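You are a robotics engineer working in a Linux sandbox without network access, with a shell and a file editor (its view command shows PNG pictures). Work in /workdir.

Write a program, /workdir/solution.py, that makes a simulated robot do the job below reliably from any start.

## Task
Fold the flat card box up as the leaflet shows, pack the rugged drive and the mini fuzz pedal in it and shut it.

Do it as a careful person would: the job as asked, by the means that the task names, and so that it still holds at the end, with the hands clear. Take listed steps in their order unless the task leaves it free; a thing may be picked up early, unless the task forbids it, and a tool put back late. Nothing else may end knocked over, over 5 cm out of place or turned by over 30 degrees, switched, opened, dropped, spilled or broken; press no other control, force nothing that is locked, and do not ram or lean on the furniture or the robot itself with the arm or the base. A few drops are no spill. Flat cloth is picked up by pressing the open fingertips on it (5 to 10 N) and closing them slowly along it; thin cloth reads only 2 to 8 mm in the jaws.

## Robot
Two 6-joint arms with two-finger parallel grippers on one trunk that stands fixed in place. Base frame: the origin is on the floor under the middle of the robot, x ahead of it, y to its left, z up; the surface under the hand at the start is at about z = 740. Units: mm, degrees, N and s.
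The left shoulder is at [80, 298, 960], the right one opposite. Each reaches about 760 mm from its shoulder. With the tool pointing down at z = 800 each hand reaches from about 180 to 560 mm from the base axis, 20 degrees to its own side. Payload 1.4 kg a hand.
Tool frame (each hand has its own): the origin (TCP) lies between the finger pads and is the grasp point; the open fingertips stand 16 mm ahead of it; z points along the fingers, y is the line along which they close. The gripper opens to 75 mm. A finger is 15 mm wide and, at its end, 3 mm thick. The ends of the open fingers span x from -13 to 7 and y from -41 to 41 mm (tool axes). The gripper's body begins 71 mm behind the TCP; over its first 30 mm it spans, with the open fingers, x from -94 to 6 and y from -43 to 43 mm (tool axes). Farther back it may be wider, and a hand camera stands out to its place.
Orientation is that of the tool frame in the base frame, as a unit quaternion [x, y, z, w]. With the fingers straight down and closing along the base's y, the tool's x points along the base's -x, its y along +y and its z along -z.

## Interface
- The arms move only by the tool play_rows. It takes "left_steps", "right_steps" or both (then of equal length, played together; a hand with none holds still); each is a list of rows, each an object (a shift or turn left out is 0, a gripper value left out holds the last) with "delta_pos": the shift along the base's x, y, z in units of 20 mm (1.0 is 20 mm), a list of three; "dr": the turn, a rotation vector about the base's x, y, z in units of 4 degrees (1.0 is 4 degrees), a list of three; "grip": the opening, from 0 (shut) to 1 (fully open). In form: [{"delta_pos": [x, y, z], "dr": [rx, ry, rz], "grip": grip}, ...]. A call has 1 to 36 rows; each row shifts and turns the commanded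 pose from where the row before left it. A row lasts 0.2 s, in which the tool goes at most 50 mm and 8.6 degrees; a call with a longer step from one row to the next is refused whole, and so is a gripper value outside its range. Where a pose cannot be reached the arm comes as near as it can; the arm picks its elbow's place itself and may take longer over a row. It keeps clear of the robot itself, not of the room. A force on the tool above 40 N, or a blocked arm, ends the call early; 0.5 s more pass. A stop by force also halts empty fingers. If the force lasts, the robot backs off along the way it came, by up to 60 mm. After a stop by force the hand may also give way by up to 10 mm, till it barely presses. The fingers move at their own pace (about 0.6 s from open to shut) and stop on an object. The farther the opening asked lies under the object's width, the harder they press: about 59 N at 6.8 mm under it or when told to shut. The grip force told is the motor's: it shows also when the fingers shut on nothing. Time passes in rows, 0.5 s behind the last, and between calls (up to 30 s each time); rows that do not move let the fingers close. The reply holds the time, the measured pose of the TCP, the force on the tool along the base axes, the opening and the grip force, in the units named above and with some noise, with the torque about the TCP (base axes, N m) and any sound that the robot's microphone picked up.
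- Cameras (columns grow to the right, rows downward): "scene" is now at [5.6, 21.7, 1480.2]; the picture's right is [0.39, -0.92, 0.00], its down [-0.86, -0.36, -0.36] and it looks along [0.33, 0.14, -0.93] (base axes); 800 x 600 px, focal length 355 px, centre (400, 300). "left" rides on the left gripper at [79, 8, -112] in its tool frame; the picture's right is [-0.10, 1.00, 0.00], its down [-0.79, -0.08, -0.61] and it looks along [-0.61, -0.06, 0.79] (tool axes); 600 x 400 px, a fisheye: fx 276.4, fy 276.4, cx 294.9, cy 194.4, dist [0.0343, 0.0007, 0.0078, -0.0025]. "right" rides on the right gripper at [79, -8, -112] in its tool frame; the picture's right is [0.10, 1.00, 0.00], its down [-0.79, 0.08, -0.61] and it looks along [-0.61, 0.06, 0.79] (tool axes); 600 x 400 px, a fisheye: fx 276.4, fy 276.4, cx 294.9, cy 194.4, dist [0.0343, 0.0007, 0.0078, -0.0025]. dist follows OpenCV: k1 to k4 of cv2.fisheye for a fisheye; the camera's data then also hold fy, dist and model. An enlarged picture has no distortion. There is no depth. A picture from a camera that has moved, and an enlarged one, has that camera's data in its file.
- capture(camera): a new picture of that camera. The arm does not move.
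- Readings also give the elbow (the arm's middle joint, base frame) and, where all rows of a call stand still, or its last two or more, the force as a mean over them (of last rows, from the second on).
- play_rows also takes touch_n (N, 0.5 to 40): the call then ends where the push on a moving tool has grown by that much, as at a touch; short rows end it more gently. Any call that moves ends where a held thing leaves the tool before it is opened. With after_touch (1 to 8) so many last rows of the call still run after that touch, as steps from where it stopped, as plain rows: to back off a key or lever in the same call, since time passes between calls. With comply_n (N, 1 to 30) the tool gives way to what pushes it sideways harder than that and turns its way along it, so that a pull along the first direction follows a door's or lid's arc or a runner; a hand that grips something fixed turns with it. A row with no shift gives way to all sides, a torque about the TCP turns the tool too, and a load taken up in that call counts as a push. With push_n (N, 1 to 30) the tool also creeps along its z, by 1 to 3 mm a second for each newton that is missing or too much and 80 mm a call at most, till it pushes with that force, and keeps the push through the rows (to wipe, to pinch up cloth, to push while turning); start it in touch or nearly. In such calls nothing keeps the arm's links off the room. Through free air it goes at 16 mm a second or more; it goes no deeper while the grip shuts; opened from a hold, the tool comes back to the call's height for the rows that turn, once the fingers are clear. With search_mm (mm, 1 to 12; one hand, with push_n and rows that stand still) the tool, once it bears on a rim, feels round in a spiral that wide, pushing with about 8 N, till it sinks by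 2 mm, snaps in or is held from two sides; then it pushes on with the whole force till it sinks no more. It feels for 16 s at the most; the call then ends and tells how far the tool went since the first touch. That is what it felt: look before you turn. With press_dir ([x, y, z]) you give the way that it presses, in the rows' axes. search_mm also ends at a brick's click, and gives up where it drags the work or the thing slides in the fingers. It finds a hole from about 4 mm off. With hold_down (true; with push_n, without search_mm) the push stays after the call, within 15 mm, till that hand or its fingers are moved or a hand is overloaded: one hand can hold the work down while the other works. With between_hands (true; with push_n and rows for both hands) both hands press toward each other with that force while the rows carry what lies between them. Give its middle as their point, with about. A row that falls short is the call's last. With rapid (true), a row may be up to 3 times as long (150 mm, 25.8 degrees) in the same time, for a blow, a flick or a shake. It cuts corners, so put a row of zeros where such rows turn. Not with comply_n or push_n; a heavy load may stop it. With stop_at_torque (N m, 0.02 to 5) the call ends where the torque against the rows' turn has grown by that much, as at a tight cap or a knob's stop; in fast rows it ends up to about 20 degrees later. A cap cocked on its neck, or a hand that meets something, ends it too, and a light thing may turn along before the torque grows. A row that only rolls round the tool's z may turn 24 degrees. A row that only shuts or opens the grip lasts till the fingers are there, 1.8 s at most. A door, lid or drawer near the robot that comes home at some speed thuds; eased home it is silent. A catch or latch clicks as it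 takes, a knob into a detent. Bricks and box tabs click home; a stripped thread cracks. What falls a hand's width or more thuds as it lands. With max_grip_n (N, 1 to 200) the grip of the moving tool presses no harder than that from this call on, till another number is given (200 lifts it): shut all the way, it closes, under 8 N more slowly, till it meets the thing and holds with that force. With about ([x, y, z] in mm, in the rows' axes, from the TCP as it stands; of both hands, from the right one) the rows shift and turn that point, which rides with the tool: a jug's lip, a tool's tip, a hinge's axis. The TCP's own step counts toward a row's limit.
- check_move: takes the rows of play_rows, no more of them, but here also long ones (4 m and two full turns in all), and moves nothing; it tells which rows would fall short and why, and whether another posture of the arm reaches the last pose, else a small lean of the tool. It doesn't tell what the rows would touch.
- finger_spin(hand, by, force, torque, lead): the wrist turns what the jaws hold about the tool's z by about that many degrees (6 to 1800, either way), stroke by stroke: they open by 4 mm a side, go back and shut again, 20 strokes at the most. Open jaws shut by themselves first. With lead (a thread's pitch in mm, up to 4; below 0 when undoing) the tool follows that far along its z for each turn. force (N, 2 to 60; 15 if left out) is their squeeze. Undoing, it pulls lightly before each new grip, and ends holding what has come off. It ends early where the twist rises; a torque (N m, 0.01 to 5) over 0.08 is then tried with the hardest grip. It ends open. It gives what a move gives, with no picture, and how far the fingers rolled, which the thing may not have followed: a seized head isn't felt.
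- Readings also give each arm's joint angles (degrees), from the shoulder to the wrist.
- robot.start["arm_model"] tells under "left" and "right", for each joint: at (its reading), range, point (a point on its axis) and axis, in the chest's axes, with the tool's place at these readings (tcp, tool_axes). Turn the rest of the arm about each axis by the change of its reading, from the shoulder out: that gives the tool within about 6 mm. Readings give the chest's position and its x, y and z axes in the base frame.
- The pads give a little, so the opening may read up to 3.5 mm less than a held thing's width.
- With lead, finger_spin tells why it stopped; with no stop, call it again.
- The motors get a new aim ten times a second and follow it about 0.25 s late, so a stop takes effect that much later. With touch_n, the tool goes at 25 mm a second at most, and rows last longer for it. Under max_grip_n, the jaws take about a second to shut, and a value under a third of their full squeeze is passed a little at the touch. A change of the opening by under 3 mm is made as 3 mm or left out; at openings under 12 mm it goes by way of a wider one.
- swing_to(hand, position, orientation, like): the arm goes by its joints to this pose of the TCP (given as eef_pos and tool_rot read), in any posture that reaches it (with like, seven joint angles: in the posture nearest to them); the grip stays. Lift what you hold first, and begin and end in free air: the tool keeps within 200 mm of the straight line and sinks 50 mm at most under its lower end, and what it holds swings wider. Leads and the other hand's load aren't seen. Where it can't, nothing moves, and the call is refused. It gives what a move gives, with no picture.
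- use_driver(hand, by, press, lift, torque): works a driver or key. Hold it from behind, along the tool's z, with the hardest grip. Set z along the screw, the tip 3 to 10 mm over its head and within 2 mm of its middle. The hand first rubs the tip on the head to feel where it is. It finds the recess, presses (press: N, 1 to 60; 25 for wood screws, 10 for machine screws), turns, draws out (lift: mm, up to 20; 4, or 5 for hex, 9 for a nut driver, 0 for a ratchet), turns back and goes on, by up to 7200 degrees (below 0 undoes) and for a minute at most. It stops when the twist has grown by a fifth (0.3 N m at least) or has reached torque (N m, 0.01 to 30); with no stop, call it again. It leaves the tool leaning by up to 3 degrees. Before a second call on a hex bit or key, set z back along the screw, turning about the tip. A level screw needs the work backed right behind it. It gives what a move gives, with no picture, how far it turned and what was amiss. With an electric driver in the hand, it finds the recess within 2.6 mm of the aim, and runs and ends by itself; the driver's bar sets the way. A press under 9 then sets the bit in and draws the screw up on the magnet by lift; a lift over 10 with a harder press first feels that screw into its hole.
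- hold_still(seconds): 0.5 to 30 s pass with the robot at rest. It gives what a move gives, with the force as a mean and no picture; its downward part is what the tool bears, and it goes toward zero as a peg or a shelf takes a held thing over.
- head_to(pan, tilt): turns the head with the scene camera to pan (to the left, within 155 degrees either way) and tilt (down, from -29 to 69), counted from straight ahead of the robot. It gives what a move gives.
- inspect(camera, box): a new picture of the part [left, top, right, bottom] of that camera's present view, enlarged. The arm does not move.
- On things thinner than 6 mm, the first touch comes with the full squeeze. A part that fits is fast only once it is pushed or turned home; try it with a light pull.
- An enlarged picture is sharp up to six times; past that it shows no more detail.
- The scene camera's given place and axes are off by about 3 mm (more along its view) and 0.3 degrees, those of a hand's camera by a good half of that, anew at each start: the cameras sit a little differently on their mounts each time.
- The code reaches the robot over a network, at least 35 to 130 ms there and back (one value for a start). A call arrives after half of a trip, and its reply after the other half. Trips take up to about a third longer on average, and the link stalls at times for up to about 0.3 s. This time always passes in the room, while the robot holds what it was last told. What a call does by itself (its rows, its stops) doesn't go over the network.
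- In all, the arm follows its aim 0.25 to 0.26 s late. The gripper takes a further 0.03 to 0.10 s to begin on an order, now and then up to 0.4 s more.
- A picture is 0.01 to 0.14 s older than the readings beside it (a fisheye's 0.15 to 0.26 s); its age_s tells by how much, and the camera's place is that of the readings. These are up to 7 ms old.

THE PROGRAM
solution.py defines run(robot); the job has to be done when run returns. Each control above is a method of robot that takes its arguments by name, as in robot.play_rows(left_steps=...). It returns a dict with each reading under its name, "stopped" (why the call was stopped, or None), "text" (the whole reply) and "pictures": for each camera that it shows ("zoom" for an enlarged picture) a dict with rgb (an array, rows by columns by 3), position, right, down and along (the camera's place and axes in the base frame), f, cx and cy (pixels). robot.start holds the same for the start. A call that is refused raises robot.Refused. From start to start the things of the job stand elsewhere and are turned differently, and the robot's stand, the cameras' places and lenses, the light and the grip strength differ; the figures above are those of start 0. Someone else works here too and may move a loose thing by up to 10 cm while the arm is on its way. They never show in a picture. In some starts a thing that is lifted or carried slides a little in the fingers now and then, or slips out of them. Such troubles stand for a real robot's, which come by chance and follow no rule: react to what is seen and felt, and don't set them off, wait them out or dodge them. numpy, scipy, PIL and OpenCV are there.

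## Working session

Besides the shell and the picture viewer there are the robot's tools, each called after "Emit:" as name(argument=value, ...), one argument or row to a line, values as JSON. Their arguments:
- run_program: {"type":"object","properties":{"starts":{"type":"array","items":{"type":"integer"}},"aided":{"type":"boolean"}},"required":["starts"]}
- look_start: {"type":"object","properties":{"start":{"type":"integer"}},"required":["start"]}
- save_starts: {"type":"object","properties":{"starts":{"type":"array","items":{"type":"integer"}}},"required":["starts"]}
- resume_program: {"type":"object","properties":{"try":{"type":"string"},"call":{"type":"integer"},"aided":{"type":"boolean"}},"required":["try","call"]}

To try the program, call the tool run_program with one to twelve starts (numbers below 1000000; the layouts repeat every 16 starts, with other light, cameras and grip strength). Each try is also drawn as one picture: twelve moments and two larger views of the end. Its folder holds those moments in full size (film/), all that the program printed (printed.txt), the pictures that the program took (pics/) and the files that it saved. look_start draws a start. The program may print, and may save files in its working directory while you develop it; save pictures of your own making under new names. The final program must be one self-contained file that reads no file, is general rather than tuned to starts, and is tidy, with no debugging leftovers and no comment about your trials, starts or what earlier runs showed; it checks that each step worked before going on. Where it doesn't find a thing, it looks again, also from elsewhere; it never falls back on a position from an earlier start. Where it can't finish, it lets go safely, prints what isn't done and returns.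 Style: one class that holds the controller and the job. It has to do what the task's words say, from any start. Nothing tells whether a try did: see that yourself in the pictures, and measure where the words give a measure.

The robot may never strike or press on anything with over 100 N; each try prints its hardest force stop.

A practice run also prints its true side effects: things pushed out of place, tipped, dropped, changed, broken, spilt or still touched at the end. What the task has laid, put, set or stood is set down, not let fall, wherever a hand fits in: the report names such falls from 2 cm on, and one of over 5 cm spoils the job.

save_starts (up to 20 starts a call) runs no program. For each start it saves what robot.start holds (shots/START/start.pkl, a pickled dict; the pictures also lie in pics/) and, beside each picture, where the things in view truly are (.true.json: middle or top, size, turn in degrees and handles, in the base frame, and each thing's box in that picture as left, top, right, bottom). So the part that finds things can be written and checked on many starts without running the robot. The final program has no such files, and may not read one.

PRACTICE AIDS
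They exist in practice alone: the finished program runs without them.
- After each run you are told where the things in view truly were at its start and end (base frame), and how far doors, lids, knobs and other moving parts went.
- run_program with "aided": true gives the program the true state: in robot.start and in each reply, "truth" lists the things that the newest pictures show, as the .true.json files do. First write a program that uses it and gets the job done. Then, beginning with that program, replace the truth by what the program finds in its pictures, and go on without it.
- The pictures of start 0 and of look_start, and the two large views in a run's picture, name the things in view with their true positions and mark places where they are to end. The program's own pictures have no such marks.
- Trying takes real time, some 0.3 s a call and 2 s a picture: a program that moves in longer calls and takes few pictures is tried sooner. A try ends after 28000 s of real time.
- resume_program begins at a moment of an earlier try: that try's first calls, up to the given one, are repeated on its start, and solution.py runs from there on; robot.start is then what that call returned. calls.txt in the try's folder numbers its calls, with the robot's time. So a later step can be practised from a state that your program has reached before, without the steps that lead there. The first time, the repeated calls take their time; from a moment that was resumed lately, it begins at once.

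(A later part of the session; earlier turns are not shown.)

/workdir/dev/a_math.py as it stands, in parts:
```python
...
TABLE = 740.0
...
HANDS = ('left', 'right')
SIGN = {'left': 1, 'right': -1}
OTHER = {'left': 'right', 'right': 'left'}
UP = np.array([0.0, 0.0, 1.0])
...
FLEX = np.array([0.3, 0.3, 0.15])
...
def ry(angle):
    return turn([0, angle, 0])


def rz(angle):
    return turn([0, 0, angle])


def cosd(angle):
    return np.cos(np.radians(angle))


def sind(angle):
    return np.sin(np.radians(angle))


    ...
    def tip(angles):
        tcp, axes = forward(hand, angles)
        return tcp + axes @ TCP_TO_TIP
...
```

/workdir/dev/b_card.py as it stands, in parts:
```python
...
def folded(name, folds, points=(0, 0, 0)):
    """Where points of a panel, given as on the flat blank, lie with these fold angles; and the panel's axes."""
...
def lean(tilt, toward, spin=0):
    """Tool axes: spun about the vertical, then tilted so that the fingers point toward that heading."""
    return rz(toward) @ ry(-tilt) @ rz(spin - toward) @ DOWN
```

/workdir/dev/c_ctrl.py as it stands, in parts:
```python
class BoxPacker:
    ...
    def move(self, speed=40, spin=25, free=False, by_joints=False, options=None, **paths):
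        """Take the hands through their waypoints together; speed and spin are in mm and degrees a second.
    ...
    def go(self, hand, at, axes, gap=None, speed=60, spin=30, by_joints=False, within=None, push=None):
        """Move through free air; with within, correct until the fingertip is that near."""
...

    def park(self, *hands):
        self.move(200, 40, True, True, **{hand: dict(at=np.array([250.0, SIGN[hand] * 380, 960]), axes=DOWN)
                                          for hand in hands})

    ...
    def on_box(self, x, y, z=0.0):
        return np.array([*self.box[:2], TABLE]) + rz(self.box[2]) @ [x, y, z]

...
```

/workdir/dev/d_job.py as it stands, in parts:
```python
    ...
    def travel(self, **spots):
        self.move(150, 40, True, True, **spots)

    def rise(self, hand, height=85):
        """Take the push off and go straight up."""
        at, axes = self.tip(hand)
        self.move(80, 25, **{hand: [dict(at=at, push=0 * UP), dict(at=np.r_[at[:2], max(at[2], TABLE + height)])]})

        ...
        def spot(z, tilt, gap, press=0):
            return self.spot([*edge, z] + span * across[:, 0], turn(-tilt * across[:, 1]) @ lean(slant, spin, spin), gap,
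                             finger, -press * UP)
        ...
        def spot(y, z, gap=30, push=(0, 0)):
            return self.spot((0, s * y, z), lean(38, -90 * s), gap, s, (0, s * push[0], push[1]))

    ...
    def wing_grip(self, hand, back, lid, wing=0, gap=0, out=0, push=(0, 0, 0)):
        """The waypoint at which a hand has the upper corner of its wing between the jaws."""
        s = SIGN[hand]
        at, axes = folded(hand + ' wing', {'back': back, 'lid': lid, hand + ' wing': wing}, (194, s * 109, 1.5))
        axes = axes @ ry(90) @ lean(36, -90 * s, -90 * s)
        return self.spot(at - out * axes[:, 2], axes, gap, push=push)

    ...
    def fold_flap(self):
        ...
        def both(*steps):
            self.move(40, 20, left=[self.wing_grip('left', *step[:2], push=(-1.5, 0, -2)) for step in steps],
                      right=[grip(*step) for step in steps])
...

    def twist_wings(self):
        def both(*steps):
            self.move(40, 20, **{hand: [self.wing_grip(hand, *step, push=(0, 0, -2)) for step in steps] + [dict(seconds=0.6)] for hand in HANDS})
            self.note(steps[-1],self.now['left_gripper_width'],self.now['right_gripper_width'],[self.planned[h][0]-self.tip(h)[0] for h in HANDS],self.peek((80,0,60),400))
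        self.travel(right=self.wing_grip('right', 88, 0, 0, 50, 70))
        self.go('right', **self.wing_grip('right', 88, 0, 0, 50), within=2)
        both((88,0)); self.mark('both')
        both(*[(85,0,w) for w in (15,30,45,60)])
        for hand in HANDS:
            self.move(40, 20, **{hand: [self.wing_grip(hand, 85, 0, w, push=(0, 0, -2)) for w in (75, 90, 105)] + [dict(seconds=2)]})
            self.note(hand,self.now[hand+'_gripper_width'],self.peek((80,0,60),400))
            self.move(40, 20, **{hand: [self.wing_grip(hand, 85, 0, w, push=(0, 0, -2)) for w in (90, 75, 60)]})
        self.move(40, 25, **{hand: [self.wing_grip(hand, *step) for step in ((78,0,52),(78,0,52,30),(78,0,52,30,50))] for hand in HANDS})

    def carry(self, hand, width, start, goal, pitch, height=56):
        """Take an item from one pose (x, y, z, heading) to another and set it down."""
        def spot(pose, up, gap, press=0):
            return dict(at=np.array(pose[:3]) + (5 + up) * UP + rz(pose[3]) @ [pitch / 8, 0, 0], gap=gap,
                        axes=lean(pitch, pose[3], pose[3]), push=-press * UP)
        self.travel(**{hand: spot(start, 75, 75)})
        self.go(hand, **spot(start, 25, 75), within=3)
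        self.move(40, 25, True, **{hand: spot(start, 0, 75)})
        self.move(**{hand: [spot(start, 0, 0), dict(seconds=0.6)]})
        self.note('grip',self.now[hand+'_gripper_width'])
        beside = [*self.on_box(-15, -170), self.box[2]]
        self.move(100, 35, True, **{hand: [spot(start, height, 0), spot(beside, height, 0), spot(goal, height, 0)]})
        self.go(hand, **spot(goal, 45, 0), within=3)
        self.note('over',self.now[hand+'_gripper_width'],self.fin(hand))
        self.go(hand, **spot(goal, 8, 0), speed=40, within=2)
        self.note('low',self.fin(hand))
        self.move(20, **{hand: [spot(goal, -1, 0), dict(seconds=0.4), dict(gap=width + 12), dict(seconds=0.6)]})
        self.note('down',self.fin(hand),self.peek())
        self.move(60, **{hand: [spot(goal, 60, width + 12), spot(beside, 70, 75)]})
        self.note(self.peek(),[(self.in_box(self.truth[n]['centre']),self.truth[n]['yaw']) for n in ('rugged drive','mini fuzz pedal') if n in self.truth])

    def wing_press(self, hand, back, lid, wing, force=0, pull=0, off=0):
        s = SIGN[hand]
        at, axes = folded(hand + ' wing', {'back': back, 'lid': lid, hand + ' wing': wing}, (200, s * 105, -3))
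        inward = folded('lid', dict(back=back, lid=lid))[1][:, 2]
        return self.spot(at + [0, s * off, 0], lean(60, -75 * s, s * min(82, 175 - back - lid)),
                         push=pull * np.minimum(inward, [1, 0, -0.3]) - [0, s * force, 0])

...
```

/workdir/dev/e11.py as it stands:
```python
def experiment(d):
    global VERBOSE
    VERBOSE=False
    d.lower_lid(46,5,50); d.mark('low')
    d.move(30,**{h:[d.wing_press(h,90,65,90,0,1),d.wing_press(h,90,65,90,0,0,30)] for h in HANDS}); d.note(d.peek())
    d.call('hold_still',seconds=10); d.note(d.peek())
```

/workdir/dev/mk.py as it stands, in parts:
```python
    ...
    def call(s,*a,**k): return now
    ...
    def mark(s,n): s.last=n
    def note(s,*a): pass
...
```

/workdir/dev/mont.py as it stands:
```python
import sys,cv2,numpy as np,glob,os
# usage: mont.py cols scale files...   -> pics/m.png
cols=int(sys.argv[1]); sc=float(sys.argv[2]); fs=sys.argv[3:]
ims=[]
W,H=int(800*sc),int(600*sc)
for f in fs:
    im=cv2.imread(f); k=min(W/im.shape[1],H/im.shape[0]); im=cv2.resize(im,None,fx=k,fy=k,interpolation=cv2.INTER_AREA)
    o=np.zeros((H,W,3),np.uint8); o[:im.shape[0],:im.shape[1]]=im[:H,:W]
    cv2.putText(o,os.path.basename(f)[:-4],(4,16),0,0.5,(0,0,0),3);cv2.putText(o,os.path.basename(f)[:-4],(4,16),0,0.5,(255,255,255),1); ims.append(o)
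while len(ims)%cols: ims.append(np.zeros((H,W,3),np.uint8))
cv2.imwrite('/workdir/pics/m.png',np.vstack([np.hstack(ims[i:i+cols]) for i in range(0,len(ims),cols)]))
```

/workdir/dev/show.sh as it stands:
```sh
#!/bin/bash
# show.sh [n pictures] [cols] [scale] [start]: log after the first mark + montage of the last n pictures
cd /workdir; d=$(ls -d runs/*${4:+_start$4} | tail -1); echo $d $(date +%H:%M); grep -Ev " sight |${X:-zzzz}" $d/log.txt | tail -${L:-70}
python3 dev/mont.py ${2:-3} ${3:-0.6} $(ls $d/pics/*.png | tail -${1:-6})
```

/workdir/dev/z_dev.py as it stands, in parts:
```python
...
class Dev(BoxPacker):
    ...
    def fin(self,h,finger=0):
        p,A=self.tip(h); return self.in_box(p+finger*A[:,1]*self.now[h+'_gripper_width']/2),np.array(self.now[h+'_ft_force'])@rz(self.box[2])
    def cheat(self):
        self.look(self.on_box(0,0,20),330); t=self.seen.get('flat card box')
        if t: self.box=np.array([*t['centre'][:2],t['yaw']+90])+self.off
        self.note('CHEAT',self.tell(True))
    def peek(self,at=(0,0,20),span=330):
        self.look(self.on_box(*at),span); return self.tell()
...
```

View /workdir/pics/m.png

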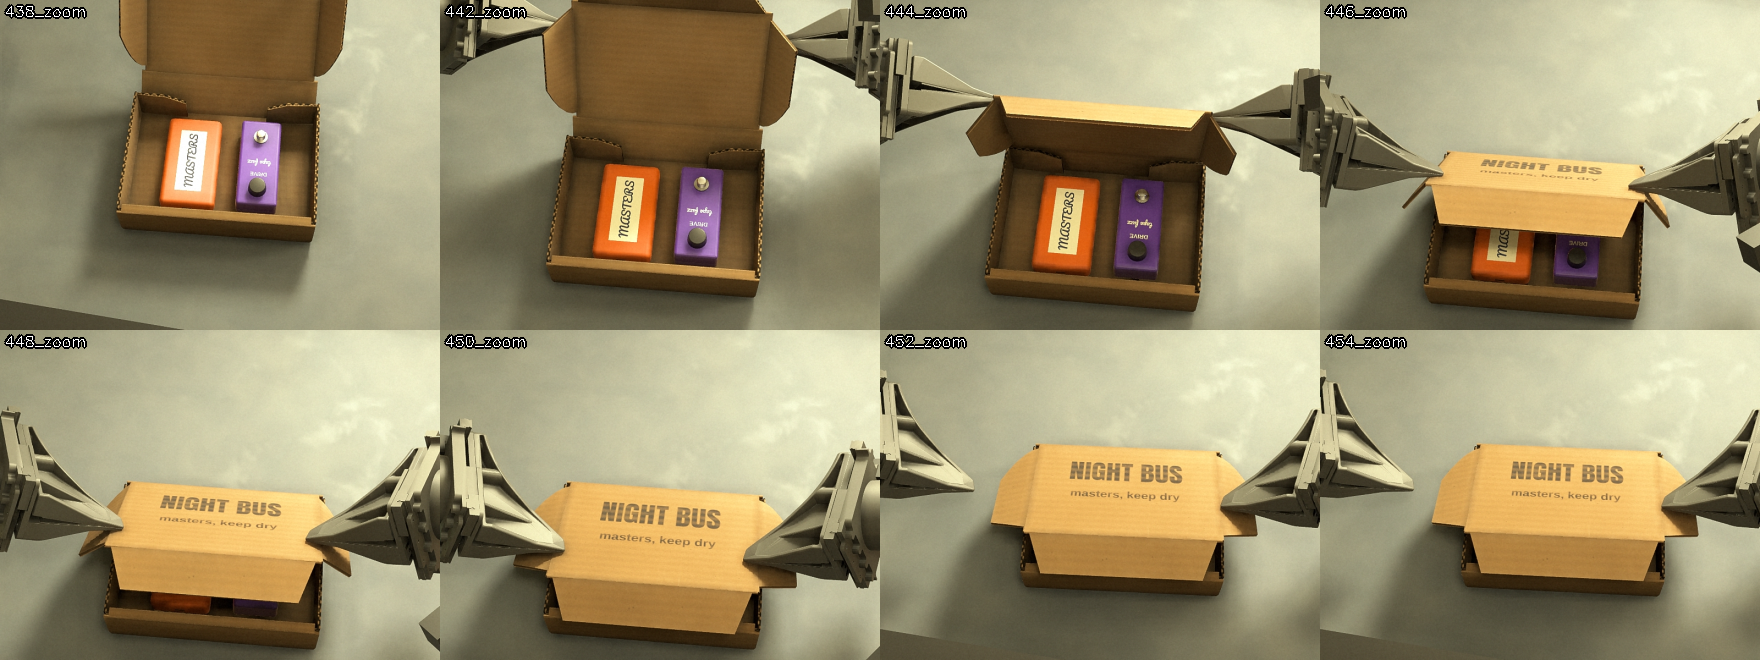

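```bash
cd /workdir
python3 - <<'E'
s=open('dev/d_job.py').read()
i=s.index("    def twist_wings(");j=s.index("    def carry(");k=s.index("    def wing_press(")
s=s[:i]+'''    def wing_clamp(self, hand, wing, gap, force=0.0, out=0, back=90, lid=4):
        """The waypoint at which the near fingertip bears on the wing, the far finger being behind the lid."""
        s = SIGN[hand]
        at, _ = folded(hand + ' wing', {'back': back, 'lid': lid, hand + ' wing': wing}, (182, s * 111, 0))
        axes = ry(90 - back - lid) @ lean(55, -88 * s, -88 * s)
        return self.spot(at + [0, s * (out + 3), 0], axes, gap, -s, (0, -s * force, 0))

    def fold_wing(self, hand):
        s, other = SIGN[hand], OTHER[hand]

        def brace(force):
            return dict(push=rz(self.box[2]) @ [-1.5, s * force, -3])
        self.move(40, 20, **{hand: [self.wing_grip(hand, 90, 4, w) for w in range(15, 136, 15)] + [dict(seconds=3)], other: brace(0)})
        self.note(hand,self.now[hand+'_gripper_width'],self.peek((60,0,80),300))
        self.move(50, 25, **{hand: [self.wing_grip(hand, 90, 4, *step) for step in ((115,), (95,), (70,), (70, 24), (70, 24, 45))]})
        self.note('released',self.peek((60,0,80),300))
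        self.move(80, 35, True, **{hand: [self.wing_grip(hand, 90, 4, 20, 40, 60), self.wing_clamp(hand, 68, 42, out=35)]})
        self.go(hand, **self.wing_clamp(hand, 68, 42, out=12), speed=30, within=2)
        self.mark(hand+' beside')
        for step in ((70, 42, 0.5), (90, 40, 4), (110, 32, 6), (130, 24, 6), (150, 16, 4), (170, 0, 1)):
            self.move(15, **{hand: [self.wing_clamp(hand, *step), dict(seconds=0.4)], other: brace(step[2])})
            self.note(step,self.now[hand+'_gripper_width'],self.now[hand+'_finger_force'],[self.planned[h][0]-self.tip(h)[0] for h in HANDS],self.peek((60,0,80),300))

'''+s[j:k]
open('dev/d_job.py','w').write(s)
open('dev/e11.py','w').write('''def experiment(d):
    global VERBOSE
    VERBOSE=False
    d.travel(right=d.spot((-10,-130,180),lean(35,90,70)))
    d.travel(right=d.wing_grip('right', 90, 4, 0, 50, 70))
    d.go('right', **d.wing_grip('right', 90, 4, 0, 50), within=2)
    d.move(right=[d.wing_grip('right', 90, 4),dict(seconds=.6)])
    d.fold_wing('right'); d.mark('one')
    d.fold_wing('left'); d.mark('two')
''')
E
python3 dev/mk.py dev/e11.py 063 raised
```

```text
resume call 318
```

Emit:
resume_program(
  try="063_start13",
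  call=318,
  aided=true,
)

```text
start 13: the program ran to its end; ended at 641 s after 43 calls; force stops 0; side effects: post box lid is still touched; post box right dust is still touched; post box left dust is still touched; picture: runs/069_start13/film.png
truly, at the start (base frame, mm): flat card box middle [332.0, 72.0, 741.0], turned -71.0 degrees; rugged drive middle [481.0, -154.0, 749.0], turned -56.0 degrees; flat card box inside top [333.0, 72.0, 743.0], turned -71.0 degrees; mini fuzz pedal middle [343.0, -172.0, 756.0], turned 107.0 degrees; flat card box left side middle [296.0, 179.0, 741.0], turned to 0.0 degrees (shut 90.0, open 0.0); flat card box back wall middle [415.0, 100.0, 741.0], turned to -0.0 degrees (shut 90.0, open 0.0); flat card box front wall middle [248.0, 43.0, 741.0], turned to -0.0 degrees (shut 90.0, open 0.0); flat card box left back ear middle [379.0, 207.0, 741.0], turned to 0.0 degrees (shut 90.0, open 0.0); flat card box left front ear middle [210.0, 150.0, 741.0], turned to -0.0 degrees (shut 90.0, open 0.0); flat card box wall top middle [225.0, 35.0, 741.0], turned to -0.0 degrees (shut 90.0, open 0.0); flat card box inner wall middle [202.0, 27.0, 741.0], turned to -0.0 degrees (shut 90.0, open 0.0); flat card box right side middle [368.0, -36.0, 741.0], turned to 0.0 degrees (shut 90.0, open 0.0); flat card box lid middle [494.0, 126.0, 741.0], turned to -0.0 degrees (shut 90.0, open 0.0); flat card box right back ear middle [451.0, -7.0, 741.0], turned to 0.0 degrees (shut 90.0, open 0.0); flat card box right front ear middle [283.0, -64.0, 741.0], turned to 0.0 degrees (shut 90.0, open 0.0); flat card box left lid wing middle [464.0, 225.0, 741.0], turned to 0.0 degrees (shut 90.0, open 0.0)
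truly, at the end (base frame, mm): flat card box middle [368.0, 74.0, 741.0], turned -87.0 degrees; rugged drive middle [481.0, -154.0, 749.0], turned -56.0 degrees; flat card box inside top [370.0, 74.0, 743.0], turned -87.0 degrees; mini fuzz pedal middle [343.0, -172.0, 756.0], turned 107.0 degrees; flat card box right lid wing middle [438.0, 6.0, 848.0], turned to 172.0 degrees (shut 90.0, open 0.0); flat card box left lid wing middle [431.0, 148.0, 848.0], turned to 169.2 degrees (shut 90.0, open 0.0); flat card box lid middle [437.0, 77.0, 846.0], turned to 10.7 degrees (shut 90.0, open 0.0); flat card box lid flap middle [434.0, 77.0, 924.0], turned to -4.4 degrees (shut 90.0, open 0.0); flat card box right back ear middle [433.0, 9.0, 763.0], turned to 93.1 degrees (shut 90.0, open 0.0); flat card box left back ear middle [427.0, 145.0, 763.0], turned to 92.4 degrees (shut 90.0, open 0.0); flat card box back wall middle [438.0, 77.0, 763.0], turned to 82.4 degrees (shut 90.0, open 0.0); flat card box left side middle [364.0, 166.0, 763.0], turned to 88.6 degrees (shut 90.0, open 0.0); flat card box right side middle [373.0, -18.0, 763.0], turned to 88.6 degrees (shut 90.0, open 0.0); flat card box wall top middle [305.0, 71.0, 785.0], turned to 80.2 degrees (shut 90.0, open 0.0); flat card box left front ear middle [302.0, 136.0, 764.0], turned to 89.5 degrees (shut 90.0, open 0.0); flat card box inner wall middle [309.0, 71.0, 765.0], turned to 98.7 degrees (shut 90.0, open 0.0)
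truly, parts that move: flat card box left side turns from 90 (shut) to 0 (open) degrees: 0 at the start, 0 to 88.7 on the way, 88.6 at the end; flat card box back wall turns from 90 (shut) to 0 (open) degrees: -0 at the start, -0 to 90.6 on the way, 82.4 at the end; flat card box front wall turns from 90 (shut) to 0 (open) degrees: -0 at the start, -0 to 89.4 on the way, 89.4 at the end; flat card box left back ear turns from 90 (shut) to 0 (open) degrees: 0 at the start, 0 to 92.8 on the way, 92.4 at the end; flat card box left front ear turns from 90 (shut) to 0 (open) degrees: -0 at the start, -0 to 89.5 on the way, 89.5 at the end; flat card box wall top turns from 90 (shut) to 0 (open) degrees: -0 at the start, -0 to 80.2 on the way, 80.2 at the end; flat card box inner wall turns from 90 (shut) to 0 (open) degrees: -0 at the start, -0 to 98.8 on the way, 98.7 at the end; flat card box right side turns from 90 (shut) to 0 (open) degrees: 0 at the start, 0 to 88.7 on the way, 88.6 at the end
```

```bash
cd /workdir && X=follow dev/show.sh 16 4 0.5
```

```text
runs/069_start13 07:16
326 right 2.0 B=88 lw=1 fl=-18 rw=135 box=[382, 81, 743],4,t1
328 released lw=2 L=7 fl=-7 rw=74 box=[380, 81, 743],3,t1
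330 === MARK right beside t 598.4 F [0.3, -0.7, 2.3] [-6.9, -4.1, 1.7]
332 (70, 42, 0.5) 41.2 0.0 [array([-1.8, -0.9, -1.1]), array([ 2.1,  0.5, -0.8])] box=[379, 81, 743],3,t1
334 (90, 40, 4) 41.2 0.1 [array([-0.9,  1.2, -0.8]), array([ 3.7, -3.1, -1.8])] rw=103 box=[377, 81, 743],2,t1
336 (110, 32, 6) 32.3 1.0 [array([ 1.7,  8.8, -1.1]), array([  8.7, -11.7,  -4.6])] B=87 lw=-2 L=8 rb=93 rw=122 box=[378, 69, 743],6,t1
338 (130, 24, 6) 30.4 51.0 [array([ 3. ,  9.4, -1. ]), array([ 2.6, -6.4, -4.9])] lw=-4 rw=127 box=[380, 66, 744],8,t1
340 (150, 16, 4) 30.4 50.7 [array([ 3.1,  8. , -0.7]), array([-1.6, -2.6, -5.1])] B=86 lw=-6 L=9 rw=129 box=[383, 65, 744],10,t2
342 (170, 0, 1) 30.4 49.9 [array([ 3. ,  5.9, -0.4]), array([-3.7,  0.7, -4.8])] rw=130
342 === MARK one t 608.7 F [-3.1, 0.5, 2.7] [-6.3, -8.5, 2.5]
345 left 2.0 B=80 lw=130 L=14 box=[377, 74, 742],8,t0
347 released lw=71 rw=129 box=[376, 75, 741],7,t0
349 === MARK left beside t 630.3 F [8.3, 4.4, -2.5] [4.1, 1.3, 4.2]
351 (70, 42, 0.5) 41.2 0.1 [array([ 1.8,  3.7, -1. ]), array([ 1.7, -2.6, -0.1])] L=13 rw=130
353 (90, 40, 4) 41.2 0.5 [array([ 2.5,  6.5, -1.2]), array([ 2.9, -4.6,  0.2])] B=81 lw=94 box=[375, 75, 741],8,t0
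355 (110, 32, 6) 32.3 0.1 [array([ 2.8,  9.2, -2.5]), array([ 5.6, -9.4, -0.3])] B=83 lb=92 lw=109 L=10 fl=-4 rw=172 box=[369, 74, 742],3,t0
357 (130, 24, 6) 24.1 0.0 [array([ 1.9,  8. , -2.5]), array([ 5.5, -9.6, -0.3])] lw=126 box=[370, 76, 741],2,t0
358 STOPPED stopped in row 4 (left hand): the held thing left the tool; the commanded pose is now the measured one
359 (150, 16, 4) 17.5 1.6 [array([ 2.1,  2.6, -2. ]), array([ 4.6, -7.9, -0.8])] B=82 lw=136 L=11 box=[370, 76, 741],1,t0
361 (170, 0, 1) 5.6 6.7 [array([ 0.5, -1.2, -1.9]), array([ 5.4, -7.6,  0.4])] lw=169 box=[368, 74, 741],3,t0
361 === MARK two t 640.9 F [6.1, 5.9, 0.7] [-7.5, -3.3, 4.8]
361 === MARK end t 640.9 F [6.1, 5.9, 0.7] [-7.5, -3.3, 4.8]
```

View /workdir/pics/m.png

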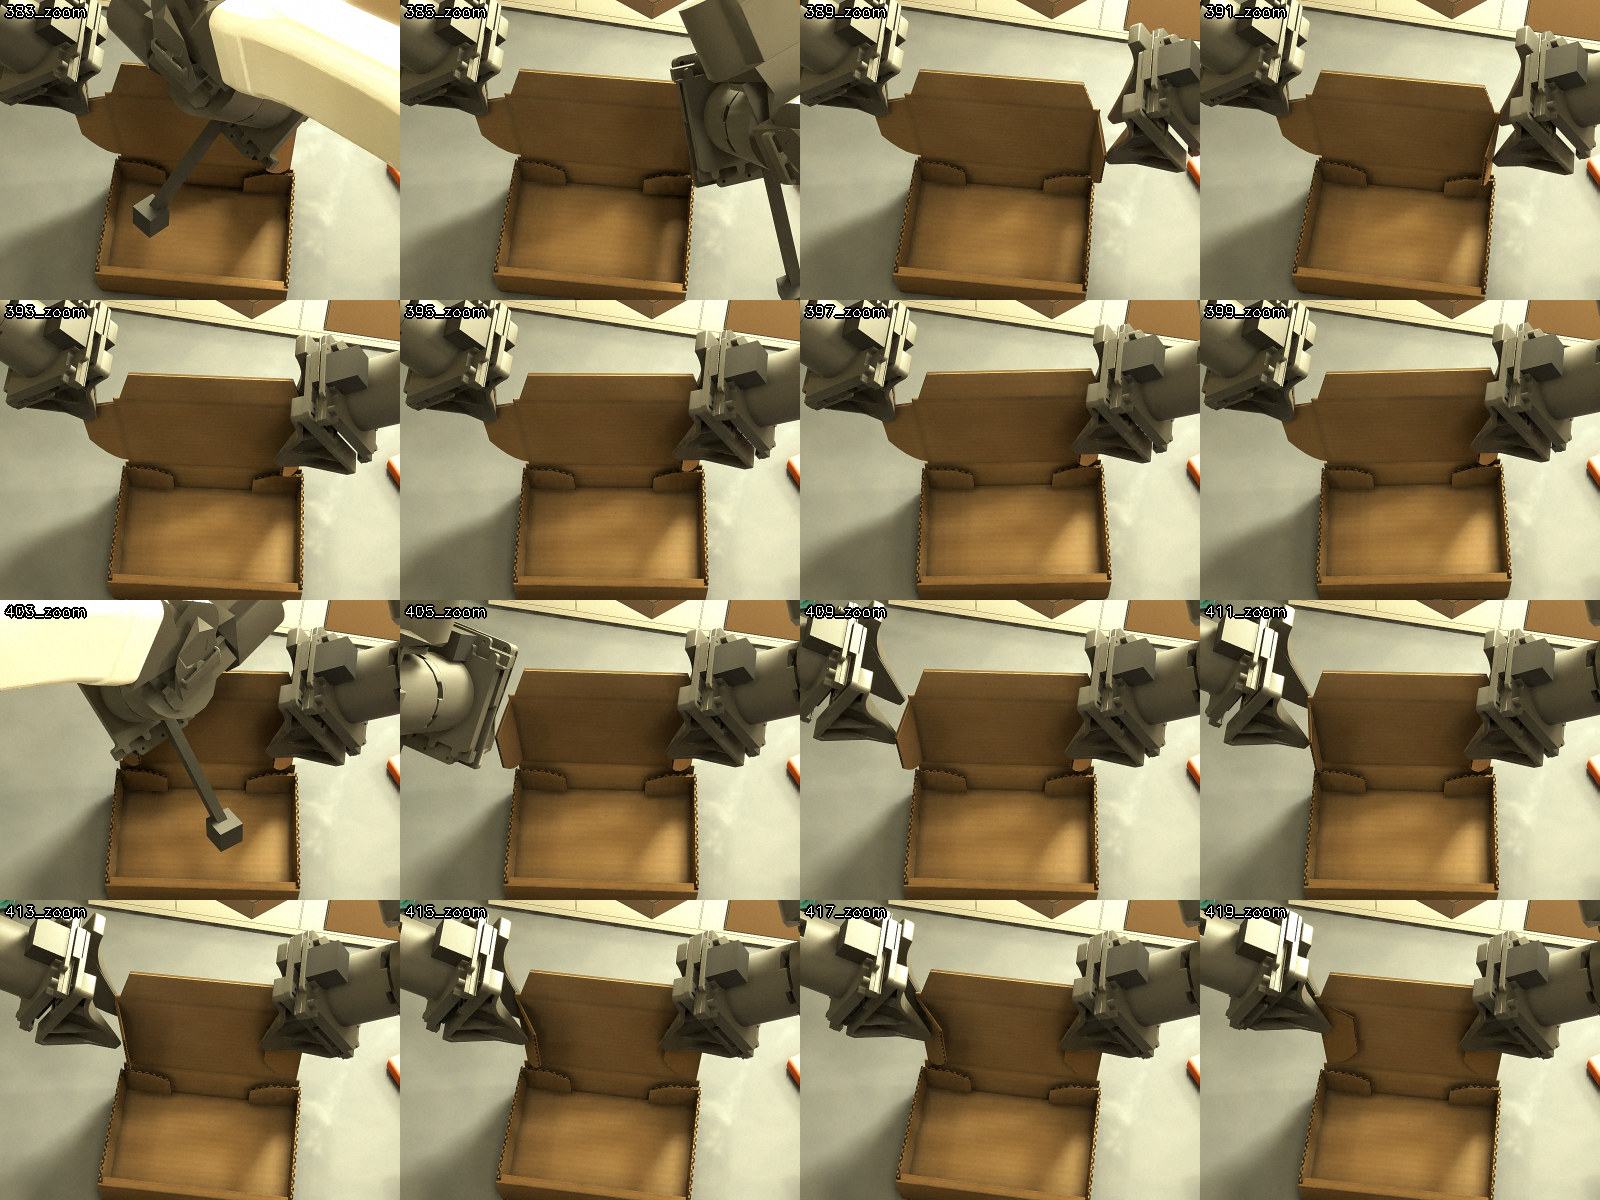

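```bash
cd /workdir
python3 - <<'E'
s=open('dev/d_job.py').read()
s=s.replace("((70, 42, 0.5), (90, 40, 4), (110, 32, 6), (130, 24, 6), (150, 16, 4), (170, 0, 1))","((70, 42, 0.5), (90, 40, 3), (110, 32, 4), (130, 24, 4), (150, 16, 3), (170, 0, 1))")
s=s.replace('''left=[self.wing_grip('left', *step[:2], push=(-1.5, 0, -2)) for step in steps],''','''left=[dict(self.wing_clamp('left', 170, 0, 0, 0, *step[:2]), push=-2 * UP) for step in steps],''')
s+='''
    def pull_lid(self, back, lid):
        """Hook the lid's top with the far finger and bring it over the tray."""
        def hook(back, lid, force=0.0, behind=0, up=0):
            slant = max(0, 105 - back - lid)
            at, axes = folded('lid', dict(back=back, lid=lid), (232.6 - 22 * cosd(slant), 12, -22 * sind(slant)))
            return self.spot(at + [behind, 0, up], lean(33, -62, -85), 75, 1, force * np.minimum(axes[:, 2], [1, 0, 0]))
        self.travel(left=hook(back, lid, 0, 25, 75))
        self.move(60, 25, True, left=hook(back, lid, 0, 25))
        for step in ((back + 10, lid, 0.4), (85, 6, 1), (90, 20, 1.8), (90, 35, 2), (90, 48, 2), (90, 62, 2.2)):
            self.move(40, left=hook(*step)); self.note(step,self.planned['left'][0]-self.tip('left')[0],self.peek((30,0,60),300))

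    def on_lid(self, hand, lid, run, force=0.0, up=0):
        s = SIGN[hand]
        at, axes = folded('lid', dict(back=90, lid=lid), (109.6 + run, s * 20, -3))
        return self.spot(at + up * UP, lean(38, -85 * s, -70 * s), push=force * axes[:, 2])

    def tuck_flap(self):
        def tuck(lid, flap, force=0.0, down=0.0, off=0):
            at, axes = folded('flap', dict(back=90, lid=lid, flap=flap), (254, 15, -3 - off))
            return self.spot(at, lean(33, -50, -82), push=force * axes[:, 2] - down * UP)

        def both(*step):
            point, anchor = tuck(*step), self.on_lid('right', step[0], 45, 5)
            anchor['push'][:2] = -0.7 * point['push'][:2] + 0.5 * anchor['push'][:2]
            self.move(15, left=[point, dict(seconds=0.4)], right=anchor)
            self.note(step,[self.planned[h][0]-self.tip(h)[0] for h in HANDS],self.peek((0,0,50),260))
        self.travel(right=self.on_lid('right', 62, 45, 0, 50))
        self.go('right', **self.on_lid('right', 62, 45, 0, 10), within=3)
        self.move(15, right=[self.on_lid('right', 62, 45, 4.5), dict(seconds=0.4)])
        self.rise('left', 125)
        self.note('anchored',self.planned['right'][0]-self.tip('right')[0],self.peek((0,0,50),260))
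        self.go('left', **tuck(62, 45, off=30))
        self.go('left', **tuck(62, 45, off=8), within=2)
        self.mark('anchored')
        for step in ((62, 50, 1.5), (62, 70, 4.5), (62, 90, 7), (62, 108, 9), (72, 106, 9, 0.5), (80, 102, 8, 1)):
            both(*step)
        self.mark('tucked')
        self.move(20, left=[tuck(80, 95), tuck(80, 95, off=12)])
        self.rise('left')
        self.note('let go',self.peek((0,0,50),260))
        self.go('left', **self.on_lid('left', 80, 108, 0, 20))
        self.move(15, left=[self.on_lid('left', 82, 108, 4), self.on_lid('left', 90, 108, 10), dict(seconds=3)],
                  right=[self.on_lid('right', 82, 45, 5), self.on_lid('right', 90, 45, 5)])
        self.note('pressed',self.fin('left'),self.peek((0,0,50),260))
        for hand in HANDS[::-1]:
            self.rise(hand)
'''
open('dev/d_job.py','w').write(s)
open('dev/e11.py','w').write('''def experiment(d):
    global VERBOSE
    VERBOSE=False
    d.move(30,right=[d.wing_clamp('right',*s) for s in ((170,0),(130,26),(95,42),(95,42,0,30))])
    d.note(d.peek((60,0,80),300))
    d.travel(right=d.spot((50,-130,230),lean(30,90,85),42))
    d.fold_flap(); d.park('right')
    d.move(30,left=[d.wing_clamp('left',*s,78,0) for s in ((170,0,0,0),(130,26,0,0),(95,42,0,0),(95,42,0,30))])
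    d.park('left'); d.note(d.peek((100,0,100),250)); d.cheat(); d.mark('open')
    for w,y,c,yaw in ((54,33,[481,-154],-56),(40,-36,[343,-172],107)):
        d.carry('right',w,[*c,TABLE,(yaw+180)%180-90],[*d.on_box(2,y,3),d.box[2]],12)
    d.park('right'); d.cheat(); d.mark('packed')
    d.pull_lid(46,5); d.cheat(); d.mark('over')
    d.tuck_flap(); d.park(*HANDS); d.cheat(); d.call('hold_still',seconds=20); d.cheat()
''')
E
python3 dev/mk.py dev/e11.py 069 two
```

```text
resume call 361
DRY clear [(32, 7, 7), (-23, 9, 7)] ('both', 866)
DRY clear [(-5, 7, 7), (3, 7, 7)] ('tuck_flap', 882)
DRY clear [(-8, 7, 7), (-2, 7, 7)] ('tuck_flap', 883)
DRY clear [(-7, 7, 7), (23, 7, 7)] ('rise', 609)
```

```bash
cd /workdir && python3 - <<'E'
s=open('dev/d_job.py').read()
s=s.replace("(109.6 + run, s * 20, -3))","(109.6 + run, s * 8, -3))").replace("lean(38, -85 * s, -70 * s), push=force","lean(42, -88 * s), push=force")
s=s.replace("(254, 15, -3 - off))","(254, 3, -3 - off))").replace("lean(33, -50, -82)","lean(46, -62, -80)")
open('dev/d_job.py','w').write(s)
E
python3 dev/mk.py dev/e11.py 069 two
```

```text
resume call 361
```

Emit:
resume_program(
  try="069_start13",
  call=361,
  aided=true,
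)

```text
start 13: the program ran to its end; ended at 795 s after 94 calls; force stops 0; side effects: post box lid is still touched; picture: runs/070_start13/film.png
truly, at the start (base frame, mm): flat card box middle [332.0, 72.0, 741.0], turned -71.0 degrees; rugged drive middle [481.0, -154.0, 749.0], turned -56.0 degrees; flat card box inside top [333.0, 72.0, 743.0], turned -71.0 degrees; mini fuzz pedal middle [343.0, -172.0, 756.0], turned 107.0 degrees; flat card box left side middle [296.0, 179.0, 741.0], turned to 0.0 degrees (shut 90.0, open 0.0); flat card box back wall middle [415.0, 100.0, 741.0], turned to -0.0 degrees (shut 90.0, open 0.0); flat card box front wall middle [248.0, 43.0, 741.0], turned to -0.0 degrees (shut 90.0, open 0.0); flat card box left back ear middle [379.0, 207.0, 741.0], turned to 0.0 degrees (shut 90.0, open 0.0); flat card box left front ear middle [210.0, 150.0, 741.0], turned to -0.0 degrees (shut 90.0, open 0.0); flat card box wall top middle [225.0, 35.0, 741.0], turned to -0.0 degrees (shut 90.0, open 0.0); flat card box inner wall middle [202.0, 27.0, 741.0], turned to -0.0 degrees (shut 90.0, open 0.0); flat card box right side middle [368.0, -36.0, 741.0], turned to 0.0 degrees (shut 90.0, open 0.0); flat card box lid middle [494.0, 126.0, 741.0], turned to -0.0 degrees (shut 90.0, open 0.0); flat card box right back ear middle [451.0, -7.0, 741.0], turned to 0.0 degrees (shut 90.0, open 0.0); flat card box right front ear middle [283.0, -64.0, 741.0], turned to 0.0 degrees (shut 90.0, open 0.0); flat card box left lid wing middle [464.0, 225.0, 741.0], turned to 0.0 degrees (shut 90.0, open 0.0)
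truly, at the end (base frame, mm): flat card box middle [339.0, 47.0, 741.0], turned -66.0 degrees; rugged drive middle [327.0, 77.0, 752.0], turned -67.0 degrees; flat card box inside top [340.0, 48.0, 743.0], turned -66.0 degrees; mini fuzz pedal middle [355.0, 16.0, 759.0], turned 114.0 degrees; flat card box lid middle [345.0, 50.0, 781.0], turned to 94.8 degrees (shut 90.0, open 0.0); flat card box lid flap middle [282.0, 22.0, 794.0], turned to -68.5 degrees (shut 90.0, open 0.0); flat card box wall top middle [281.0, 22.0, 785.0], turned to 82.4 degrees (shut 90.0, open 0.0); flat card box inner wall middle [284.0, 23.0, 764.0], turned to 96.6 degrees (shut 90.0, open 0.0); flat card box front wall middle [278.0, 20.0, 763.0], turned to 89.2 degrees (shut 90.0, open 0.0); flat card box right lid wing middle [377.0, -28.0, 765.0], turned to 98.3 degrees (shut 90.0, open 0.0); flat card box left lid wing middle [309.0, 125.0, 766.0], turned to 103.4 degrees (shut 90.0, open 0.0); flat card box right side middle [376.0, -37.0, 763.0], turned to 89.4 degrees (shut 90.0, open 0.0); flat card box left side middle [302.0, 131.0, 763.0], turned to 89.4 degrees (shut 90.0, open 0.0); flat card box back wall middle [400.0, 75.0, 763.0], turned to 88.0 degrees (shut 90.0, open 0.0); flat card box right front ear middle [307.0, -37.0, 763.0], turned to 89.5 degrees (shut 90.0, open 0.0); flat card box right back ear middle [424.0, 11.0, 763.0], turned to 89.3 degrees (shut 90.0, open 0.0)
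truly, parts that move: flat card box left side turns from 90 (shut) to 0 (open) degrees: 0 at the start, 0 to 89.4 on the way, 89.4 at the end; flat card box back wall turns from 90 (shut) to 0 (open) degrees: -0 at the start, -0 to 90.7 on the way, 88 at the end; flat card box front wall turns from 90 (shut) to 0 (open) degrees: -0 at the start, -0 to 89.4 on the way, 89.2 at the end; flat card box left back ear turns from 90 (shut) to 0 (open) degrees: 0 at the start, 0 to 92.8 on the way, 92.4 at the end; flat card box left front ear turns from 90 (shut) to 0 (open) degrees: -0 at the start, -0 to 89.5 on the way, 89.5 at the end; flat card box wall top turns from 90 (shut) to 0 (open) degrees: -0 at the start, -0 to 82.4 on the way, 82.4 at the end; flat card box inner wall turns from 90 (shut) to 0 (open) degrees: -0 at the start, -0 to 98.8 on the way, 96.6 at the end; flat card box right side turns from 90 (shut) to 0 (open) degrees: 0 at the start, 0 to 89.4 on the way, 89.4 at the end
EXC
```

```bash
cd /workdir && X='follow|grip|over 5|over 3|low |down' dev/show.sh 20 5 0.42
```

```text
runs/070_start13 07:24
363 lw=172 rw=98 box=[376, 65, 742],9,t0
370 flap 2.3 B=83 L=10 fl=4 box=[375, 68, 742],7,t0
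373 flap 2.0 [array([-3. , -0.4,  2.1]), array([0.4, 0.3, 2. ])] B=70 L=12 fl=93 box=[378, 69, 742],6,t0
379 lw=104 L=4 fl=52 box=[364, 56, 741],18,t0
380 CHEAT lb=92 lf=90 lw=104 ls=89 fl=52 T=80 box=[364, 56, 741],18,t0
380 === MARK open t 678.9 F [5.6, 1.1, 1.9] [0.7, 0.5, -1.9]
397  [(array([ 1.7, 32.1, 12. ]), -72.0), (array([ -91.2, -209. ,   16. ]), 107.0)]
412  [(array([ 1.7, 32.1, 12. ]), -72.0), (array([  2. , -34.3,  19. ]), 108.0)]
414 CHEAT lb=92 lf=90 lw=104 ls=89 fl=52 T=80 box=[364, 56, 741],18,t0
414 === MARK packed t 741.1 F [0.3, 0.3, 0.1] [5.9, 1.0, 2.3]
418 (56, 5, 0.4) [-5.1 -2.7 -0.7] B=56
420 (85, 6, 1) [2.6 1.1 4.2] B=86 L=8
422 (90, 20, 1.8) [ 3.4 -2.   2.9] B=91 lw=103 L=13 box=[348, 50, 741],24,t0
424 (90, 35, 2) [-0.6 -0.9  0.3] L=27
426 (90, 48, 2) [ 0.5  0.5 -0.3] L=42
428 (90, 62, 2.2) [ 3.  -4.8  3.8] L=62
429 CHEAT B=91 F=89 I=99 lb=92 lf=90 lw=103 ls=89 L=62 fl=52 rf=90 rw=98 T=80 box=[348, 50, 741],24,t0
429 === MARK over t 758.2 F [2.0, 1.5, 5.3] [-0.6, 1.0, -1.4]
434 anchored [10.5  5.7 10.1] L=75
438 === MARK anchored t 773.1 F [0.1, -1.0, -4.4] [2.5, 1.2, 3.1]
440 (62, 50, 1.5) [array([-6. , -8.9,  5.7]), array([ 9.6,  6.6, 10.6])] L=76
442 (62, 70, 4.5) [array([ -5.4, -19.5,  12.8]), array([14.7,  9.6, 15.4])] L=81 box=[348, 49, 741],24,t0
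444 (62, 90, 7) [array([ -7.3, -25.3,   8. ]), array([19.3, 11.1, 17.6])] L=83 fl=48
446 (62, 108, 9) [array([-21.5, -27.6,  -2.5]), array([30.6, 16.8, 17.3])] L=84 fl=46 box=[347, 49, 741],23,t0
448 (72, 106, 9, 0.5) [array([-30.8, -28.5, -10.3]), array([33.6, 17.2, 11.6])] L=85 fl=39 box=[340, 48, 741],24,t0
450 (80, 102, 8, 1) [array([-33. , -21.7, -15.1]), array([31.1, 16.3,  7.9])] fl=33 box=[339, 48, 741],24,t0
450 === MARK tucked t 784.9 F [1.0, 0.8, 6.7] [7.0, -0.2, 8.3]
453 let go L=86 fl=30 box=[339, 47, 741],24,t0
455 TEXT ["left hand out of reach, approached as far as the arm can: row 14 (row 14: the arm would meet the robot's body; short by 3.0 mm and 1.0 degrees)"]
455 EXC [('experiment', 988), ('tuck_flap', 883), ('move', 941), ('move', 342), ('play', 913), ('play', 387), ('call', 933)] RuntimeError('stop')
455 === MARK end t 795.4 F [-8.9, 7.6, 18.5] [-0.5, -2.9, 8.2]
```

View /workdir/pics/m.png

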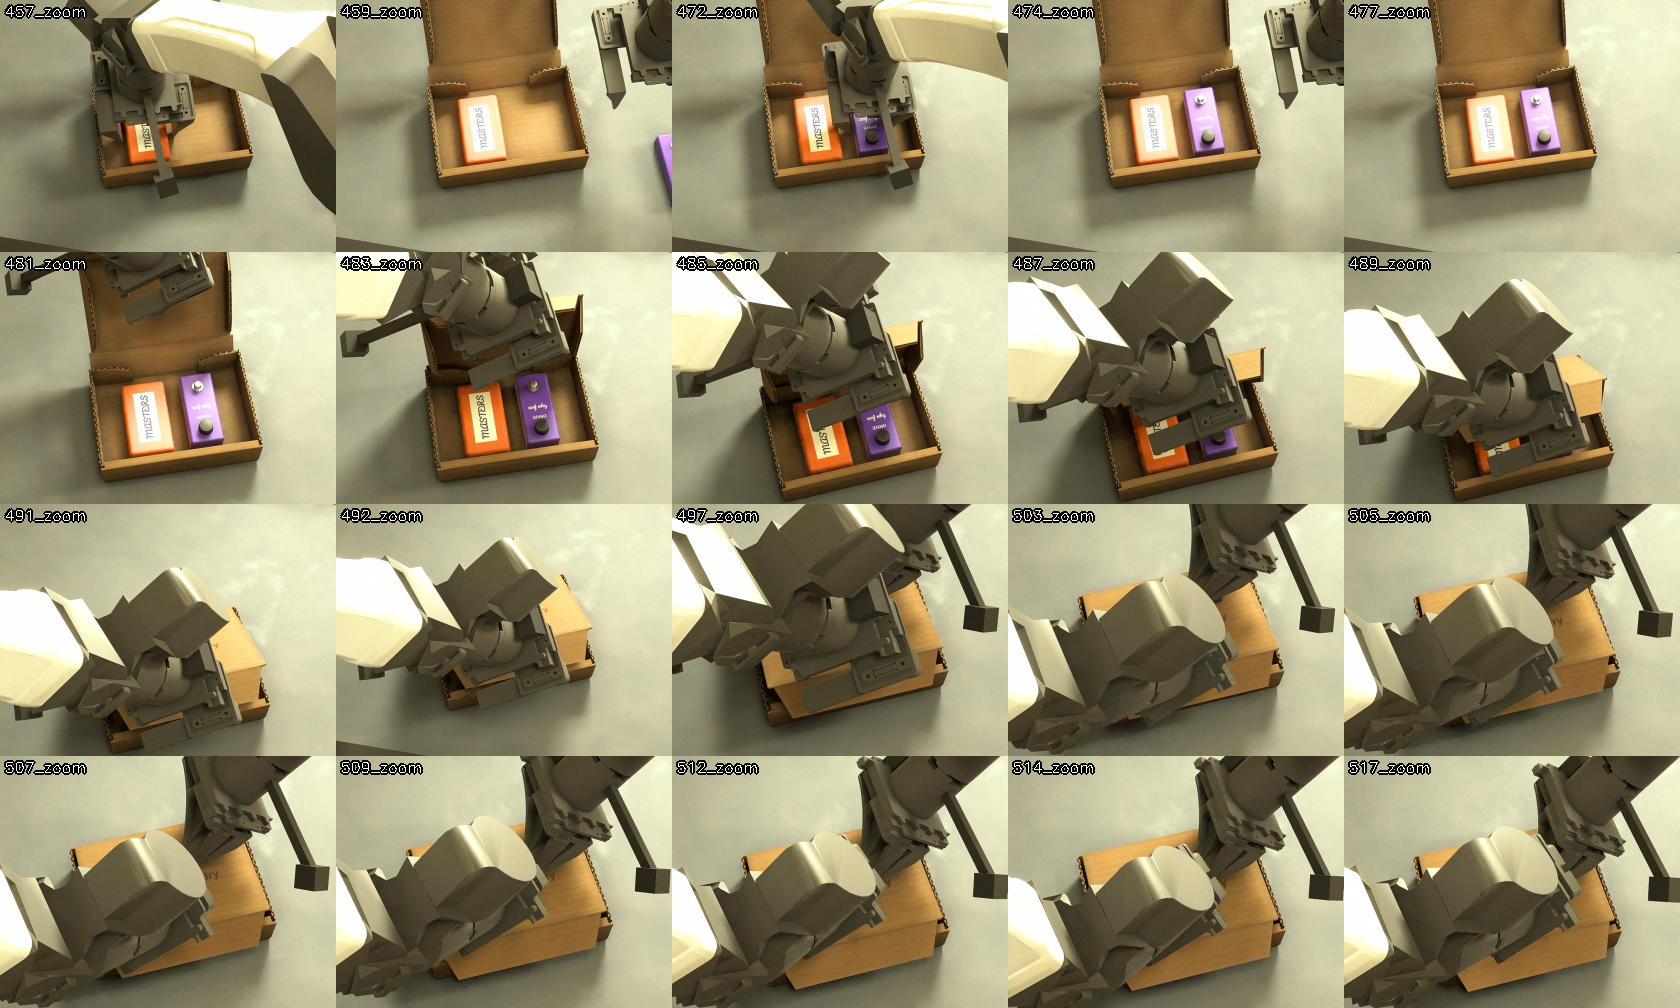

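```bash
cd /workdir && sed -n '/^def friction/,/^def body/p' dev/a_math.py && python3 - <<'E'
s=open('dev/c_ctrl.py').read()
s=s.replace('''    def park(self''','''    def settle(self, within=3, **points):
        """Go to waypoints against a spring of uncertain strength, trimming the pushes till the tips are there."""
        for _ in range(4):
            self.move(15, **{hand: dict(point, push=point['push'] + self.trim[hand], seconds=0.4) for hand, point in points.items()})
            lack = {hand: point['at'] + FLEX * self.push[hand] - self.tip(hand)[0] for hand, point in points.items()}
            if max(map(np.linalg.norm, lack.values())) < within:
                break
            for hand in points:
                self.trim[hand] = np.clip(self.trim[hand] + np.array([0.17, 0.2, 0.35]) * lack[hand], -3, 3)
        self.note('  settle',_,lack,self.push)

    def park(self''')
open('dev/c_ctrl.py','w').write(s)
s=open('dev/d_job.py').read()
s=s.replace("self.on_lid('right', step[0], 45, 5)","self.on_lid('right', step[0], 60, 1.5)")
s=s.replace("-0.7 * point['push'][:2] + 0.5 * anchor['push'][:2]","-0.5 * point['push'][:2]")
s=s.replace("self.move(15, left=[point, dict(seconds=0.4)], right=anchor)","self.settle(left=point, right=anchor)")
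s=s.replace("self.on_lid('right', 62, 45, 0, 50))","self.on_lid('right', 62, 60, 0, 50)); self.trim={h:np.zeros(3) for h in HANDS}")
s=s.replace("62, 45, 0, 10)","62, 60, 0, 10)").replace("self.move(15, right=[self.on_lid('right', 62, 45, 4.5), dict(seconds=0.4)])","self.go('right', **self.on_lid('right', 63, 60), speed=15, within=2)")
s=s.replace("((62, 50, 1.5), (62, 70, 4.5), (62, 90, 7), (62, 108, 9), (72, 106, 9, 0.5), (80, 102, 8, 1))","((62, 55, 0.3), (62, 70, 2), (62, 90, 4), (62, 108, 5.5), (72, 106, 5, 0.3), (80, 102, 4.5, 0.5))")
s=s.replace("tuck(62, 45, off","tuck(62, 52, off")
i=s.index("        self.go('left', **self.on_lid('left', 80, 108, 0, 20))")
s=s[:i]+'''        self.move(15, right=[self.on_lid('right', 85, 60, 8), self.on_lid('right', 90, 60, 15), dict(seconds=3)])
        self.note('pressed',self.fin('right'),self.peek((0,0,50),260))
        self.rise('right')
'''
open('dev/d_job.py','w').write(s)
open('dev/e12.py','w').write('''def experiment(d):
    global VERBOSE
    VERBOSE=False
    d.tuck_flap(); d.park(*HANDS); d.cheat(); d.call('hold_still',seconds=20); d.cheat()
''')
E
python3 dev/mk.py dev/e12.py 070 over
```

```text
def friction(q):
    """Degrees by which the joints trail their commands; the shoulder's grows with the weight that it bears."""
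    points, axes = links('left', np.r_[0, q[1:]])
    x = points[:, 0] - points[0, 0]
    load = 9.81e-3 * (1.47 * x[1] / 2 + 0.98 * (x[1] + x[2]) / 2 + 0.87 * x[3] + 0.7 * (x[3] + 75 * axes[0, 2]))
    return np.array([0.41, 0.5 + 0.125 * abs(load), 1.1, 1.3, 1.0, 0.85])


def body_gap(tip, axes, gap=0):
resume call 429
DRY reach left ('tuck_flap', 890) [ 58.  14. 151. -30. 104.  -1.] [288.  25. 785.]
DRY reach left ('rise', 620) [ 60.  14. 151. -29. 105.  -0.] [281.  23. 786.]
```

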